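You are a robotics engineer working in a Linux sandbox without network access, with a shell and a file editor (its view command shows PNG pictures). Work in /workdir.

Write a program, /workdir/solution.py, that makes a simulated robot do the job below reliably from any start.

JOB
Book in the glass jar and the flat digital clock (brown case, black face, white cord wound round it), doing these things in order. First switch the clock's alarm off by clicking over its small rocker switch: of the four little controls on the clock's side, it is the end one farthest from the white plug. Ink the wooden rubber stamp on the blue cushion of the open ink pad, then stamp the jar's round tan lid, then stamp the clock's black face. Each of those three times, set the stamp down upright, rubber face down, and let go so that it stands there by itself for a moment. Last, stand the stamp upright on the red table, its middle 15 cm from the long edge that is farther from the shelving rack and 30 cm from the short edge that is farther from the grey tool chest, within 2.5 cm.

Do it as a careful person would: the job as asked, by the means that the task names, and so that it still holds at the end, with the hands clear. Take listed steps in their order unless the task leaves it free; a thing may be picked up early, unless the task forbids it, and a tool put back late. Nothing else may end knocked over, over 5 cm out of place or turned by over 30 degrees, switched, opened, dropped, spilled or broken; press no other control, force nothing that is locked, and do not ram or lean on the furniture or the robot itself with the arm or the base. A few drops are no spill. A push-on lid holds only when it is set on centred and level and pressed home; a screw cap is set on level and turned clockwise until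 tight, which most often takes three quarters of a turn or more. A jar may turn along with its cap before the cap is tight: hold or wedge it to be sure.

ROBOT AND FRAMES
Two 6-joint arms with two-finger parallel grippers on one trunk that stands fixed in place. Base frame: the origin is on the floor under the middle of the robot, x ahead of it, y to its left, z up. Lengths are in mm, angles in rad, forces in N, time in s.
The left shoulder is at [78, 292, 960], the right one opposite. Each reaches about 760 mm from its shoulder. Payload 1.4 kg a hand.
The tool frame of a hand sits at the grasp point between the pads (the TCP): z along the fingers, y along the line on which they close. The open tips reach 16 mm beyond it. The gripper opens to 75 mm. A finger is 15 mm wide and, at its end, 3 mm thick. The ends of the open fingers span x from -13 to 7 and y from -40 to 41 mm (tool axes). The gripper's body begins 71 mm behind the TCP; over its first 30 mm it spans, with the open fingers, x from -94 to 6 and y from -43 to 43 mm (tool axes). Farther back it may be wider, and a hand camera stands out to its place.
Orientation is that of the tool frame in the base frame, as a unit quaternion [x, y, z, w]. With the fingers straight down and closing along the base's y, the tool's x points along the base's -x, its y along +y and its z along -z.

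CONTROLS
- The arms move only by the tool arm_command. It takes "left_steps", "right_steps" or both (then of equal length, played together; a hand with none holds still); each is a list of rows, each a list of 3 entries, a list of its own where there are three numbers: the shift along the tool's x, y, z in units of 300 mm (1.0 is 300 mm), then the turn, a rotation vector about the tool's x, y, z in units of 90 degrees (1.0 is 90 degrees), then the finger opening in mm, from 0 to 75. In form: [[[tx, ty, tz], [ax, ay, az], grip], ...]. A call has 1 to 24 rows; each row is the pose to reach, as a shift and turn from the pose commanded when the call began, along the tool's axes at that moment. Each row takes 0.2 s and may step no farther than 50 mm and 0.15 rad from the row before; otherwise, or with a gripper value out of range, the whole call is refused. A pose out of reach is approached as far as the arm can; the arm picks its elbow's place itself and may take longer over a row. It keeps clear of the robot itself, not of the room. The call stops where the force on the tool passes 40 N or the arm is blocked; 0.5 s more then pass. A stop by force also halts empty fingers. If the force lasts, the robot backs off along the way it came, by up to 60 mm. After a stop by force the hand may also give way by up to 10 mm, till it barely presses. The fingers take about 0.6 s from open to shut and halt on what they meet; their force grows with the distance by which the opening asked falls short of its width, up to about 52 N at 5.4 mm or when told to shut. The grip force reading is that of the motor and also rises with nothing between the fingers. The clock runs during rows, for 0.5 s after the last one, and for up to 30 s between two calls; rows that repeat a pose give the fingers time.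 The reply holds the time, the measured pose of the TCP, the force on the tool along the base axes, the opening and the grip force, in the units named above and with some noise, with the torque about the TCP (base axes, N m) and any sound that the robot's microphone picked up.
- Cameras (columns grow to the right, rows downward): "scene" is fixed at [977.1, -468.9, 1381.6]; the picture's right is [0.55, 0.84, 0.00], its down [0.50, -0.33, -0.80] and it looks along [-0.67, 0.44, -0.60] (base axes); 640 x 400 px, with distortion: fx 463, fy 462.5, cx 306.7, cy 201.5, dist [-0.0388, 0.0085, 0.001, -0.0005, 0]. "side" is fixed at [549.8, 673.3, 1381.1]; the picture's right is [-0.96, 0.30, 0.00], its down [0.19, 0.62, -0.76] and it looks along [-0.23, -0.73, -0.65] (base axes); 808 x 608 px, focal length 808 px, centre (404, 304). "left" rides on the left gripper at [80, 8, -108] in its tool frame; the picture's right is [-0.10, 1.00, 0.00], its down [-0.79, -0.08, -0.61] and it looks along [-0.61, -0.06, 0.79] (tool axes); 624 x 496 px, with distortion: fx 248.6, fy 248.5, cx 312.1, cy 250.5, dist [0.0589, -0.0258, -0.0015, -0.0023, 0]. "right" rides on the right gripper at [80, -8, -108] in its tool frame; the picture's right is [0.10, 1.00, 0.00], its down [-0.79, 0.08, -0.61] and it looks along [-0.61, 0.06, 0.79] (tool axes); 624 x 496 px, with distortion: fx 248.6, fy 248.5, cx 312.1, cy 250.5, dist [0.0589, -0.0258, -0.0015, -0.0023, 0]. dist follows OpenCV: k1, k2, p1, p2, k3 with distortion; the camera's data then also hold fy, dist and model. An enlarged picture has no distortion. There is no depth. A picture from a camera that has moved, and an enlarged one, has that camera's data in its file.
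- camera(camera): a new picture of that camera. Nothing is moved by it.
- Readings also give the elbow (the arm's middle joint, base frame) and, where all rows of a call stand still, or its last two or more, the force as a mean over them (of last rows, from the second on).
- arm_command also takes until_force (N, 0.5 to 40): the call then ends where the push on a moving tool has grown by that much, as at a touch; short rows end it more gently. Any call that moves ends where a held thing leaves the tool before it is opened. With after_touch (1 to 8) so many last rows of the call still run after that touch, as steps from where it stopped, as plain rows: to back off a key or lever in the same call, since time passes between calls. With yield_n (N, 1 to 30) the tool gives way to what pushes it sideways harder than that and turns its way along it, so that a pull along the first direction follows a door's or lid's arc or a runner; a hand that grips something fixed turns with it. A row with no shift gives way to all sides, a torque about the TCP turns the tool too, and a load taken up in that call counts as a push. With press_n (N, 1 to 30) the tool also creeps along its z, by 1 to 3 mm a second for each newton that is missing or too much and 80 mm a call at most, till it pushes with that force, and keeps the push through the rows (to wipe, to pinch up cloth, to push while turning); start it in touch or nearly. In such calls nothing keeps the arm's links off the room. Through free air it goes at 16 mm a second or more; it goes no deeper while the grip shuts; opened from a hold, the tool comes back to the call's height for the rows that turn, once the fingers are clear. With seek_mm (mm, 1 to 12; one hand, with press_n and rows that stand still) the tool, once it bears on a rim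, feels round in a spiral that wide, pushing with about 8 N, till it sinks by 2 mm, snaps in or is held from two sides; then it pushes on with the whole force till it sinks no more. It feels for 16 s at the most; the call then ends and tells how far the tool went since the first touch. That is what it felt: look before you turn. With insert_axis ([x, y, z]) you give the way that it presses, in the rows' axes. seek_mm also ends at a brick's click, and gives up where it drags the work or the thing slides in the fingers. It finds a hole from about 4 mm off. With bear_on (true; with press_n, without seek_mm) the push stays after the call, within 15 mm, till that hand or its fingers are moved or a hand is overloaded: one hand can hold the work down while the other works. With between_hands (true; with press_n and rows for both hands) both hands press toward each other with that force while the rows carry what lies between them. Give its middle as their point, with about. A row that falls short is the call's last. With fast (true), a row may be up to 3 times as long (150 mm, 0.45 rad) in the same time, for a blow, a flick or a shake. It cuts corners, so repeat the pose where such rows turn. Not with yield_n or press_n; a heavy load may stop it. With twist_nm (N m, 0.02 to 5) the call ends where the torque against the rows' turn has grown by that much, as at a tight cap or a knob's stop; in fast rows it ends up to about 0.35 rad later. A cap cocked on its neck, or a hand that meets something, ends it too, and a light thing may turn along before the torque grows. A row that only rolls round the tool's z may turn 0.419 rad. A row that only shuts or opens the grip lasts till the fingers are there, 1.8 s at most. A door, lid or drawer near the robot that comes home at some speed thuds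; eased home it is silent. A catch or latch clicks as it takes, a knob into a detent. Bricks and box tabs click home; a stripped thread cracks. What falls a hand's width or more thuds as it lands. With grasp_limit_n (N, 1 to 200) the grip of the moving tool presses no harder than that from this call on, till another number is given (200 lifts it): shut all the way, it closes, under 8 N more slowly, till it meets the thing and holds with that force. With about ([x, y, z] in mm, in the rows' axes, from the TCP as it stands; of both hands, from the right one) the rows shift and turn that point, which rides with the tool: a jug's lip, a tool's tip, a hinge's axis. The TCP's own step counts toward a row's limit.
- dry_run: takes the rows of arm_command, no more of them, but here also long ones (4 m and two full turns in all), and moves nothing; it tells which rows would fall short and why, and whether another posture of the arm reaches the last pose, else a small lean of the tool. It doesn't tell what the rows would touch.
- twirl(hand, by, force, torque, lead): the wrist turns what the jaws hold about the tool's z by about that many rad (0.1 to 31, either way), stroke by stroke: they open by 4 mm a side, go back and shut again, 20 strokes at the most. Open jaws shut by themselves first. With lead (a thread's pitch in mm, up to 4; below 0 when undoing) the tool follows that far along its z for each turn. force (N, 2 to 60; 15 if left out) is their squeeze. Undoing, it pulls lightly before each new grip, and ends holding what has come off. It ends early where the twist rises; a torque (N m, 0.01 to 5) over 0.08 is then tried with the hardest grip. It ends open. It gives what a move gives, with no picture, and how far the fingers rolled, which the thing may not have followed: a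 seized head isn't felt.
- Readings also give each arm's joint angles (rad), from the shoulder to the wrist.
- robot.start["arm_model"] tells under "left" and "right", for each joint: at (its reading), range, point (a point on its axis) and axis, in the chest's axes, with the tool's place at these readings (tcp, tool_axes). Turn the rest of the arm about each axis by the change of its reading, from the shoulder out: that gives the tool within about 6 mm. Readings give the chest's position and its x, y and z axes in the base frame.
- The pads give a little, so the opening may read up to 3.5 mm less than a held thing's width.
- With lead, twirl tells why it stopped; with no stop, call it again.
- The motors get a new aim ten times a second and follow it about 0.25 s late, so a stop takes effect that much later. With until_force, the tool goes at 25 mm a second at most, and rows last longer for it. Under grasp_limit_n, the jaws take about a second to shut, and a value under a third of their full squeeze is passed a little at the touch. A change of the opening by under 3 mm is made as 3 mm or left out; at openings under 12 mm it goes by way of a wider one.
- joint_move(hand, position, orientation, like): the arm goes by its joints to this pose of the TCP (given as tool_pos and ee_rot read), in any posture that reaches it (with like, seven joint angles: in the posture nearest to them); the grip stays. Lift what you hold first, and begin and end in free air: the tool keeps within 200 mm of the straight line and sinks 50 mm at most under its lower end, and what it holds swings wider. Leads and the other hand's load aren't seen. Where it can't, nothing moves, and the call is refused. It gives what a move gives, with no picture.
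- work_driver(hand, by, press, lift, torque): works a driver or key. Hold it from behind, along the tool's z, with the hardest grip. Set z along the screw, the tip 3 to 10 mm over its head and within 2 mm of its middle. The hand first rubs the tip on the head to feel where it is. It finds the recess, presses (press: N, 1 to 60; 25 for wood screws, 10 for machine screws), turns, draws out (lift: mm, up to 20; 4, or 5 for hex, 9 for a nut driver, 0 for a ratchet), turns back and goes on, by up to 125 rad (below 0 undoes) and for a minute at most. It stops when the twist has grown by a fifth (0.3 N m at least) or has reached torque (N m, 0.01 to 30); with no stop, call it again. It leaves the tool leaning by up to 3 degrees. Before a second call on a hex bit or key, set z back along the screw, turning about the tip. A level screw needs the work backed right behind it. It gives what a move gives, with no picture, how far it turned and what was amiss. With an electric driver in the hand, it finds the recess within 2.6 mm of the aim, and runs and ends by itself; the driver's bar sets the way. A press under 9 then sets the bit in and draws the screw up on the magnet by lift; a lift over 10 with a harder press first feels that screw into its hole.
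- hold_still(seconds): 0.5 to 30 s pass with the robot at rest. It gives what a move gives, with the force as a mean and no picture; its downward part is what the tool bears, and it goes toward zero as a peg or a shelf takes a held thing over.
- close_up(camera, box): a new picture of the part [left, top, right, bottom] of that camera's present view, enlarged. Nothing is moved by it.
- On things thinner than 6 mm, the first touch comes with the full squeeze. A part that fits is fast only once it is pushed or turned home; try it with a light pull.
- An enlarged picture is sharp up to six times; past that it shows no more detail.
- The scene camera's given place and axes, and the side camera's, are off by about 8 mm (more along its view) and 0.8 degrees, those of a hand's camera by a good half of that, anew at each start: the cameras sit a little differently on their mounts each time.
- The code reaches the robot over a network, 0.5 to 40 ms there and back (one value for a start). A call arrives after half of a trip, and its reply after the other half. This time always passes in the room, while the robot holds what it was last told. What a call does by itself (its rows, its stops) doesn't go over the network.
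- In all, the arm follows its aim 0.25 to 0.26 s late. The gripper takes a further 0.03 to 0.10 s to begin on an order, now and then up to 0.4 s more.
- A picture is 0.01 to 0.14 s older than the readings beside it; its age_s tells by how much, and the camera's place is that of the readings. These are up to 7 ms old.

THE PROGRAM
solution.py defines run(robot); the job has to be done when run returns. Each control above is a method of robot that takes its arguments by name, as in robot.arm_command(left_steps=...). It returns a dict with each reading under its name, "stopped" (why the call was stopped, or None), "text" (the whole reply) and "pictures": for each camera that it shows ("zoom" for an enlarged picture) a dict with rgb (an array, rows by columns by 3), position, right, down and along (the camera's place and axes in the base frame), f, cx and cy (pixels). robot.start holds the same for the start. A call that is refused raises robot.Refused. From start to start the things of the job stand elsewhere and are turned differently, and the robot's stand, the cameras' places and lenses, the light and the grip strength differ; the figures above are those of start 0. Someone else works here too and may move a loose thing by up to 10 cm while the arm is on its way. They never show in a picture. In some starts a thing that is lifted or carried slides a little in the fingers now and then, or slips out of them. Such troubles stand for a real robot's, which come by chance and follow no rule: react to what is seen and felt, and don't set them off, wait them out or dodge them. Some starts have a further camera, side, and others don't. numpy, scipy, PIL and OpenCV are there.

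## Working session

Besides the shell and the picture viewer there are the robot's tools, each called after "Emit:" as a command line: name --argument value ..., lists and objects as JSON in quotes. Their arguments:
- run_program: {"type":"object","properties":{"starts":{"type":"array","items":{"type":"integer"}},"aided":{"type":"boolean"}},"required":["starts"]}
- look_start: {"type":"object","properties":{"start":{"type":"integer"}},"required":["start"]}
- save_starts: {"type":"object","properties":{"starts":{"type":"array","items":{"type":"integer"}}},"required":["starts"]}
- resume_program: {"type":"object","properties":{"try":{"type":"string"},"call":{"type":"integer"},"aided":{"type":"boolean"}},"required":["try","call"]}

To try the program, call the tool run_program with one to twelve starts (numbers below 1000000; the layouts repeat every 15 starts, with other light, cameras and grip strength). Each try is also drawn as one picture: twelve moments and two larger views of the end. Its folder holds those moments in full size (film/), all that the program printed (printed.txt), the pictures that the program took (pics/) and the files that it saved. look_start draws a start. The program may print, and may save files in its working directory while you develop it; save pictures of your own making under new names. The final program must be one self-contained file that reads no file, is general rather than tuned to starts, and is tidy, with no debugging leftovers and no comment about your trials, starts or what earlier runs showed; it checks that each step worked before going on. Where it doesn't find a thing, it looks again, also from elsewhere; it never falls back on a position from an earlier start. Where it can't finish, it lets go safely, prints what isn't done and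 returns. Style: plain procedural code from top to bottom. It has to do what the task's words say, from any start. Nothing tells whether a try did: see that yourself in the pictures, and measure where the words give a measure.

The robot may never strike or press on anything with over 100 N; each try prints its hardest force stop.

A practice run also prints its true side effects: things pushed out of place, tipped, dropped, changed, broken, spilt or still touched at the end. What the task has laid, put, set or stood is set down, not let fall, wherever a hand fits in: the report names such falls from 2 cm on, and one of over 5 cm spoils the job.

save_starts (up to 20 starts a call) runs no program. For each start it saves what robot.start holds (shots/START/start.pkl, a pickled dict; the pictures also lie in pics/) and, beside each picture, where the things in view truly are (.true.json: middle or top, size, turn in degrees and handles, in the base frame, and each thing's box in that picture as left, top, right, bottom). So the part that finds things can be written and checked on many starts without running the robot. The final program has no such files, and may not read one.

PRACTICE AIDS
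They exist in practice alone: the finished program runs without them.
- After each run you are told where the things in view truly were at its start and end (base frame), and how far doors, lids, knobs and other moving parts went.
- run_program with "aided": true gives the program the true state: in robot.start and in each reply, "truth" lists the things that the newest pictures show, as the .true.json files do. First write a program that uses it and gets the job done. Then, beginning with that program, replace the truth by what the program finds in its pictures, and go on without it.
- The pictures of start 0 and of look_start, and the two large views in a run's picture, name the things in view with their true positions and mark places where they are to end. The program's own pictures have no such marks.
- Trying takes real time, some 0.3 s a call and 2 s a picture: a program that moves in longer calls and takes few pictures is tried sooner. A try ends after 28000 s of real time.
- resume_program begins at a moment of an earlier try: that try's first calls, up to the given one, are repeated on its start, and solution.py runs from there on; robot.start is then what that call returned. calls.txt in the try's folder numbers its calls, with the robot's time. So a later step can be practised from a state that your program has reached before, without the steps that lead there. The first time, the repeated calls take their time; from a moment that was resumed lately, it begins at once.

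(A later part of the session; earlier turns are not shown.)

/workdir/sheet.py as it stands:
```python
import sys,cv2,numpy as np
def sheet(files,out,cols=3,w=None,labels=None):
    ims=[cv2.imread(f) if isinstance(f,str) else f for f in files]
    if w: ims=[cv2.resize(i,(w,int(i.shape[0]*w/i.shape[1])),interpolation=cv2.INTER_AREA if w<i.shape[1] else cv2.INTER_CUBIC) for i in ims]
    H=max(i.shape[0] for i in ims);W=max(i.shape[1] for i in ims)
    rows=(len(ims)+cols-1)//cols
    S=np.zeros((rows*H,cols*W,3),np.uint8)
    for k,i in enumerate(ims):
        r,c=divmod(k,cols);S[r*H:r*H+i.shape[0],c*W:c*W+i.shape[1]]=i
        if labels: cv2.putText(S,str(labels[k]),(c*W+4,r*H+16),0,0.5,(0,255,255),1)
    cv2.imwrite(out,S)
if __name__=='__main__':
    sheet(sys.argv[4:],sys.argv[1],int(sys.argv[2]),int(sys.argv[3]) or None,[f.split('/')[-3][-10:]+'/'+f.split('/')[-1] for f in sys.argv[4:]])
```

Emit:
run_program --starts '[0,5,7]'

```text
start 0: the program ran to its end; ended at 56 s after 54 calls; force stops 0; side effects: none; picture: runs/013_start0/film.png
truly, at the start (base frame, mm): alarm switch middle [469.0, -100.0, 786.0], turned to 12.0 degrees (shut -12.0, open 12.0); rubber stamp middle [495.0, 142.0, 799.0], turned -135.0 degrees; ink pad top [367.0, 229.0, 774.0], turned -163.0 degrees; lid middle [608.0, 170.0, 837.0], turned -135.0 degrees; digital clock middle [586.0, -161.0, 785.0], turned -135.0 degrees; red table top [1115.0, 386.0, 760.0], turned -135.0 degrees; ink pad middle [377.0, 194.0, 768.0], turned -163.0 degrees; frosted glass jar middle [608.0, 170.0, 797.0], turned -135.0 degrees; minute button middle [513.0, -58.0, 786.0], slid to -0.0 (shut 0.0, open 2.0); hour button middle [537.0, -34.0, 786.0], slid to -0.0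 (shut 0.0, open 2.0); alarm set button middle [493.0, -78.0, 786.0], slid to -0.0 (shut 0.0, open 2.0); clock plug middle [544.0, -62.0, 814.0], turned -42.0 degrees; number 6 strip outlet middle [616.0, 7.0, 789.0], slid to -0.0 (shut 0.0, open 0.0)
truly, at the end (base frame, mm): alarm switch middle [470.0, -100.0, 786.0], turned to -12.0 degrees (shut -12.0, open 12.0); rubber stamp middle [495.0, 142.0, 799.0], turned -135.0 degrees; ink pad top [367.0, 229.0, 774.0], turned -163.0 degrees; lid middle [608.0, 170.0, 837.0], turned -135.0 degrees; digital clock middle [586.0, -161.0, 785.0], turned -135.0 degrees; red table top [1115.0, 386.0, 760.0], turned -135.0 degrees; alarm set button middle [493.0, -78.0, 786.0], slid to -0.0 (shut 0.0, open 2.0); minute button middle [513.0, -58.0, 786.0], slid to -0.0 (shut 0.0, open 2.0); clock plug middle [544.0, -62.0, 814.0], turned -42.0 degrees; hour button middle [537.0, -35.0, 786.0], slid to -0.0 (shut 0.0, open 2.0); clock cord middle [562.0, -140.0, 792.0]; number 6 strip outlet middle [616.0, 7.0, 789.0], slid to -0.0 (shut 0.0, open 0.0); number 3 strip outlet middle [663.0, -28.0, 789.0], slid to -0.0 (shut 0.0, open 0.0); number 5 strip outlet middle [659.0, 64.0, 789.0], slid to -0.0 (shut 0.0, open 0.0); flash rate dial middle [684.0, -149.0, 838.0], turned to 0.0 degrees (shut 0.0, open 270.0); ink pad middle [377.0, 194.0, 768.0], turned -163.0 degrees
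truly, parts that move: alarm switch turns from -12 (shut) to 12 (open) degrees: 12 at the start, -12 to 12 on the way, -12 at the end; minute button slides from 0 (shut) to 2 (open) mm: -0 at the start, -0 to -0 on the way, -0 at the end; hour button slides from 0 (shut) to 2 (open) mm: -0 at the start, -0 to -0 on the way, -0 at the end; alarm set button slides from 0 (shut) to 2 (open) mm: -0 at the start, -0 to -0 on the way, -0 at the end; number 6 strip outlet slides from 0 (shut) to 0 (open) mm: -0 at the start, -0 to -0 on the way, -0 at the end; number 5 strip outlet slides from 0 (shut) to 0 (open) mm: -0 at the start, -0 to -0 on the way, -0 at the end; number 3 strip outlet slides from 0 (shut) to 0 (open) mm: -0 at the start, -0 to -0 on the way, -0 at the end; number 4 strip outlet slides from 0 (shut) to 0 (open) mm: -0 at the start, -0 to -0 on the way, -0 at the end

start 5: the program ran to its end; ended at 51 s after 48 calls; force stops 0; side effects: none; picture: runs/013_start5/film.png
truly, at the start (base frame, mm): alarm switch middle [505.0, -65.0, 786.0], turned to 12.0 degrees (shut -12.0, open 12.0); rubber stamp middle [530.0, 177.0, 799.0], turned -135.0 degrees; ink pad top [411.0, 63.0, 774.0], turned -15.0 degrees; lid middle [643.0, 205.0, 837.0], turned -135.0 degrees; digital clock middle [621.0, -126.0, 785.0], turned -135.0 degrees; red table top [1150.0, 421.0, 760.0], turned -135.0 degrees; ink pad middle [420.0, 97.0, 768.0], turned -15.0 degrees; alarm set button middle [528.0, -43.0, 786.0], slid to -0.0 (shut 0.0, open 2.0); minute button middle [548.0, -23.0, 786.0], slid to -0.0 (shut 0.0, open 2.0); hour button middle [572.0, 1.0, 786.0], slid to -0.0 (shut 0.0, open 2.0); clock plug middle [579.0, -27.0, 814.0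], turned -42.0 degrees; frosted glass jar middle [643.0, 205.0, 797.0], turned -135.0 degrees; number 6 strip outlet middle [652.0, 42.0, 789.0], slid to -0.0 (shut 0.0, open 0.0)
truly, at the end (base frame, mm): alarm switch middle [505.0, -65.0, 786.0], turned to -12.0 degrees (shut -12.0, open 12.0); rubber stamp middle [530.0, 177.0, 799.0], turned -135.0 degrees; ink pad top [411.0, 63.0, 774.0], turned -15.0 degrees; lid middle [643.0, 205.0, 837.0], turned -135.0 degrees; digital clock middle [622.0, -126.0, 785.0], turned -135.0 degrees; red table top [1150.0, 421.0, 760.0], turned -135.0 degrees; alarm set button middle [528.0, -43.0, 786.0], slid to -0.0 (shut 0.0, open 2.0); minute button middle [548.0, -23.0, 786.0], slid to -0.0 (shut 0.0, open 2.0); clock plug middle [579.0, -27.0, 814.0], turned -42.0 degrees; hour button middle [572.0, 1.0, 786.0], slid to -0.0 (shut 0.0, open 2.0); ink pad middle [420.0, 97.0, 768.0], turned -15.0 degrees; clock cord middle [597.0, -105.0, 792.0]; number 6 strip outlet middle [652.0, 42.0, 789.0], slid to -0.0 (shut 0.0, open 0.0); number 3 strip outlet middle [698.0, 7.0, 789.0], slid to -0.0 (shut 0.0, open 0.0); number 5 strip outlet middle [694.0, 99.0, 789.0], slid to -0.0 (shut 0.0, open 0.0); flash rate dial middle [719.0, -113.0, 838.0], turned to 0.0 degrees (shut 0.0, open 270.0)
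truly, parts that move: alarm switch turns from -12 (shut) to 12 (open) degrees: 12 at the start, -12 to 12 on the way, -12 at the end; alarm set button slides from 0 (shut) to 2 (open) mm: -0 at the start, -0 to -0 on the way, -0 at the end; minute button slides from 0 (shut) to 2 (open) mm: -0 at the start, -0 to -0 on the way, -0 at the end; hour button slides from 0 (shut) to 2 (open) mm: -0 at the start, -0 to -0 on the way, -0 at the end; number 6 strip outlet slides from 0 (shut) to 0 (open) mm: -0 at the start, -0 to -0 on the way, -0 at the end; number 5 strip outlet slides from 0 (shut) to 0 (open) mm: -0 at the start, -0 to -0 on the way, -0 at the end; number 3 strip outlet slides from 0 (shut) to 0 (open) mm: -0 at the start, -0 to -0 on the way, -0 at the end; flash rate dial turns from 0 (shut) to 270 (open) degrees: 0 at the start, 0 to 0 on the way, 0 at the end

start 7: the program ran to its end; ended at 50 s after 49 calls; force stops 0; side effects: none; picture: runs/013_start7/film.png
truly, at the start (base frame, mm): alarm switch middle [505.0, -65.0, 786.0], turned to 12.0 degrees (shut -12.0, open 12.0); rubber stamp middle [530.0, 177.0, 799.0], turned -135.0 degrees; ink pad top [485.0, 90.0, 774.0], turned 122.0 degrees; lid middle [643.0, 205.0, 837.0], turned -135.0 degrees; digital clock middle [621.0, -126.0, 785.0], turned -135.0 degrees; red table top [1150.0, 421.0, 760.0], turned -135.0 degrees; ink pad middle [454.0, 71.0, 768.0], turned 122.0 degrees; frosted glass jar middle [643.0, 205.0, 797.0], turned -135.0 degrees; alarm set button middle [528.0, -43.0, 786.0], slid to -0.0 (shut 0.0, open 2.0); clock plug middle [579.0, -26.0, 814.0], turned -42.0 degrees; number 6 strip outlet middle [652.0, 42.0, 789.0], slid to -0.0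 (shut 0.0, open 0.0)
truly, at the end (base frame, mm): alarm switch middle [505.0, -65.0, 786.0], turned to -12.0 degrees (shut -12.0, open 12.0); rubber stamp middle [530.0, 177.0, 799.0], turned -135.0 degrees; ink pad top [485.0, 90.0, 774.0], turned 122.0 degrees; lid middle [643.0, 205.0, 837.0], turned -135.0 degrees; digital clock middle [622.0, -126.0, 785.0], turned -135.0 degrees; red table top [1150.0, 421.0, 760.0], turned -135.0 degrees; alarm set button middle [528.0, -43.0, 786.0], slid to -0.0 (shut 0.0, open 2.0); minute button middle [548.0, -23.0, 786.0], slid to -0.0 (shut 0.0, open 2.0); clock plug middle [579.0, -27.0, 814.0], turned -42.0 degrees; hour button middle [572.0, 1.0, 786.0], slid to -0.0 (shut 0.0, open 2.0); ink pad middle [454.0, 71.0, 768.0], turned 122.0 degrees; clock cord middle [597.0, -105.0, 792.0]; number 6 strip outlet middle [652.0, 42.0, 789.0], slid to -0.0 (shut 0.0, open 0.0); number 3 strip outlet middle [698.0, 8.0, 789.0], slid to -0.0 (shut 0.0, open 0.0); number 5 strip outlet middle [694.0, 100.0, 789.0], slid to -0.0 (shut 0.0, open 0.0); flash rate dial middle [719.0, -113.0, 838.0], turned to 0.0 degrees (shut 0.0, open 270.0)
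truly, parts that move: alarm switch turns from -12 (shut) to 12 (open) degrees: 12 at the start, -12 to 12 on the way, -12 at the end; alarm set button slides from 0 (shut) to 2 (open) mm: -0 at the start, -0 to -0 on the way, -0 at the end; number 6 strip outlet slides from 0 (shut) to 0 (open) mm: -0 at the start, -0 to -0 on the way, -0 at the end; number 5 strip outlet slides from 0 (shut) to 0 (open) mm: -0 at the start, -0 to -0 on the way, -0 at the end; number 3 strip outlet slides from 0 (shut) to 0 (open) mm: -0 at the start, -0 to -0 on the way, -0 at the end; number 2 strip outlet slides from 0 (shut) to 0 (open) mm: -0 at the start, -0 to -0 on the way, -0 at the end; minute button slides from 0 (shut) to 2 (open) mm: -0 at the start, -0 to -0 on the way, -0 at the end; hour button slides from 0 (shut) to 2 (open) mm: -0 at the start, -0 to -0 on the way, -0 at the end
```

```bash
cd /workdir; for s in 0 5 7; do grep -E "tip|!!|HOLD|hold|ROCK|Error" runs/013_start$s/log.txt | cut -c1-150;  grep -E "fit clock 1" runs/013_start$s/log.txt | sed -n '1p;4p;$p'; done
```

```text
ROCKER [('on', np.float64(0.74)), ('off', np.float64(0.44))] [ 0.2 -0.3  0.3] []
hold margin 0.9 0.6
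HOLD [ 0.3  0.8 -7.3] [-0.8  0.7 15.8] 25.2 [ 0.1 -0.5  0.1]
HOLD [ -4.2   4.3 -18.1] [-7.7 -2.8 28.3] 27.1 [-0.   0.6 -0.1]
  tip 2 [ 0.5 -0.4 -0. ] [ 0.8  0.2 -0.2] [-0.5  4.5  1.8] [ 0.2  0.2 -0.1] []
  tip 4 [ 1.1 -0.1 -0.8] [ 0.9 -0.1 -0.6] [-1.   5.3  1.9] [ 0.4  0.5 -0.1] []
  tip 6 [ 0.9  0.1 -1.4] [ 0.9 -0.5 -0.6] [-0.8  8.2  1.3] [0.6 0.  0.2] []
  tip 8 [ 1.4 -0.3 -3.4] [ 1.6 -0.5 -2.4] [-0.6  8.2  1.8] [1.  0.2 0.3] []
  tip 10 [ 0.9 -0.8 -4.2] [ 1.1 -1.6 -2.5] [-1.3  9.5  1.5] [ 1.5 -0.3  0.4] []
  tip 12 [ 1.4 -1.7 -5. ] [ 1.7 -2.9 -2.5] [-0.4 11.9  0.6] [ 2.3 -0.6  1.1] []
   !! ['heard: click'] None
  tip 14 [ 2.4 -4.  -5. ] [ 1.7 -6.3 -1.6] [-0.3 13.1 -0.8] [ 3.1 -1.3  1.7] []
ROCKER [('on', np.float64(0.56)), ('off', np.float64(0.78))] [0.3 0.6 0.8] []
   fit clock 1 (580.1 -164.0 768.1 yaw 45.4 lean 0.7) 367 0.64
   fit clock 1 (582.9 -160.4 767.4 yaw 46.2 lean 1.0) 327 0.54
   fit clock 1 (579.8 -163.7 769.0 yaw 45.4 lean 0.6) 368 0.66
ROCKER [('on', np.float64(0.76)), ('off', np.float64(0.49))] [ 1.1  0.4 -0.4] []
hold margin 0.38 0.44
HOLD [-7.1  3.5 -6.1] [7.2 1.8 7.9] 23.5 [-0.7  2.6 -0.2]
HOLD [-12.2   6.1 -12.2] [-6.7 -1.4 25.6] 26.0 [-1.2  3.8 -0.3]
  tip 2 [-0.9  0.3 -1. ] [ 0.   0.1 -1.2] [0.1 1.5 0.9] [0.1 0.2 0.1] []
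  tip 4 [-0.4 -0.2 -1.5] [ 0.3 -0.3 -1.2] [-0.4  3.1  2.1] [ 0.1 -0.   0. ] []
  tip 6 [-0.5 -0.5 -1.3] [ 0.2 -0.6 -0.9] [-0.7  4.8 -0.7] [ 0.2 -0.5  0.1] []
  tip 8 [-0.7 -0.3 -2.5] [ 0.2 -0.9 -1. ] [-0.4  4.6  0.1] [ 0.2 -0.5 -0.2] []
  tip 10 [-0.2 -0.4 -3.1] [ 0.5 -1.4 -1.4] [-0.7 11.8  0.4] [ 0.6 -0.6 -0. ] []
   !! ['heard: click'] None
  tip 12 [ 0.4 -3.  -0.9] [ 0.1 -4.3  1.8] [-0.9  8.4 -1.5] [ 0.6 -0.6  0.3] []
ROCKER [('on', np.float64(0.55)), ('off', np.float64(0.84))] [-0.5 -1.1 -1.4] []
   fit clock 1 (620.2 -124.4 764.2 yaw 45.2 lean 0.6) 320 0.61
   fit clock 1 (623.0 -123.6 763.0 yaw 46.2 lean 0.6) 289 0.51
   fit clock 1 (621.1 -124.3 763.5 yaw 45.5 lean 0.1) 335 0.63
ROCKER [('on', np.float64(0.71)), ('off', np.float64(0.41))] [ 0.7  0.6 -1.1] []
hold margin 0.49 0.41
HOLD [-10.4   6.2 -21.3] [-4.7 -1.5  6.5] 22.3 [-1.2  3.3 -0.1]
HOLD [-14.7   8.1 -26.4] [-3.4 -1.2 26.4] 24.6 [-1.7  4.6 -0.1]
  tip 2 [-0.1 -0.5  0.4] [-0.1 -0.5  0.4] [-0.2  3.   1.5] [ 0.1 -0.1  0.1] []
  tip 4 [-0.5 -1.1  0.4] [-0.5 -1.1  0.4] [-1.4  1.3  3.3] [ 0.2 -0.4  0.4] []
  tip 6 [-1.4 -1.3 -0.2] [-1.4 -1.3 -0.2] [-0.   5.5  2.4] [ 0.3 -0.8  0.6] []
  tip 8 [-1.3 -1.8 -0.4] [-1.3 -1.8 -0.4] [-1.   9.5  1.8] [ 0.3 -1.2  0.7] []
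  tip 10 [-0.4 -0.7 -0.5] [-0.7 -2.5 -1.1] [-0.3 12.5  3.6] [ 0.7 -1.5  1.1] []
  tip 12 [-1.2 -1.1 -1.3] [-1.4 -2.9 -1.9] [-0.5  9.   2.8] [ 1.3 -2.1  1.2] []
   !! ['heard: click'] None
  tip 14 [ 0.5 -4.5  2. ] [ 0.3 -6.3  1.4] [-0.3 13.4  0.7] [ 1.1 -2.   1.6] []
ROCKER [('on', np.float64(0.52)), ('off', np.float64(0.86))] [-0.1 -1.7 -2.5] []
   fit clock 1 (612.2 -132.6 778.5 yaw 44.5 lean 1.0) 277 0.52
   fit clock 1 (613.4 -131.7 776.6 yaw 45.4 lean 1.2) 285 0.49
   fit clock 1 (610.0 -133.3 780.6 yaw 44.7 lean 0.5) 292 0.55
```

```bash
cd /workdir; cp -r src src_013; python3 show.py 013_start7 3 7 s=1.25 c=2; cp v/a.png v/b.png; python3 show.py 007_start0 31 32 s=1.25 c=2; python3 sheet.py v/a.png 1 0 ./v/b.png ./v/a.png
```

```text
(no output)
```

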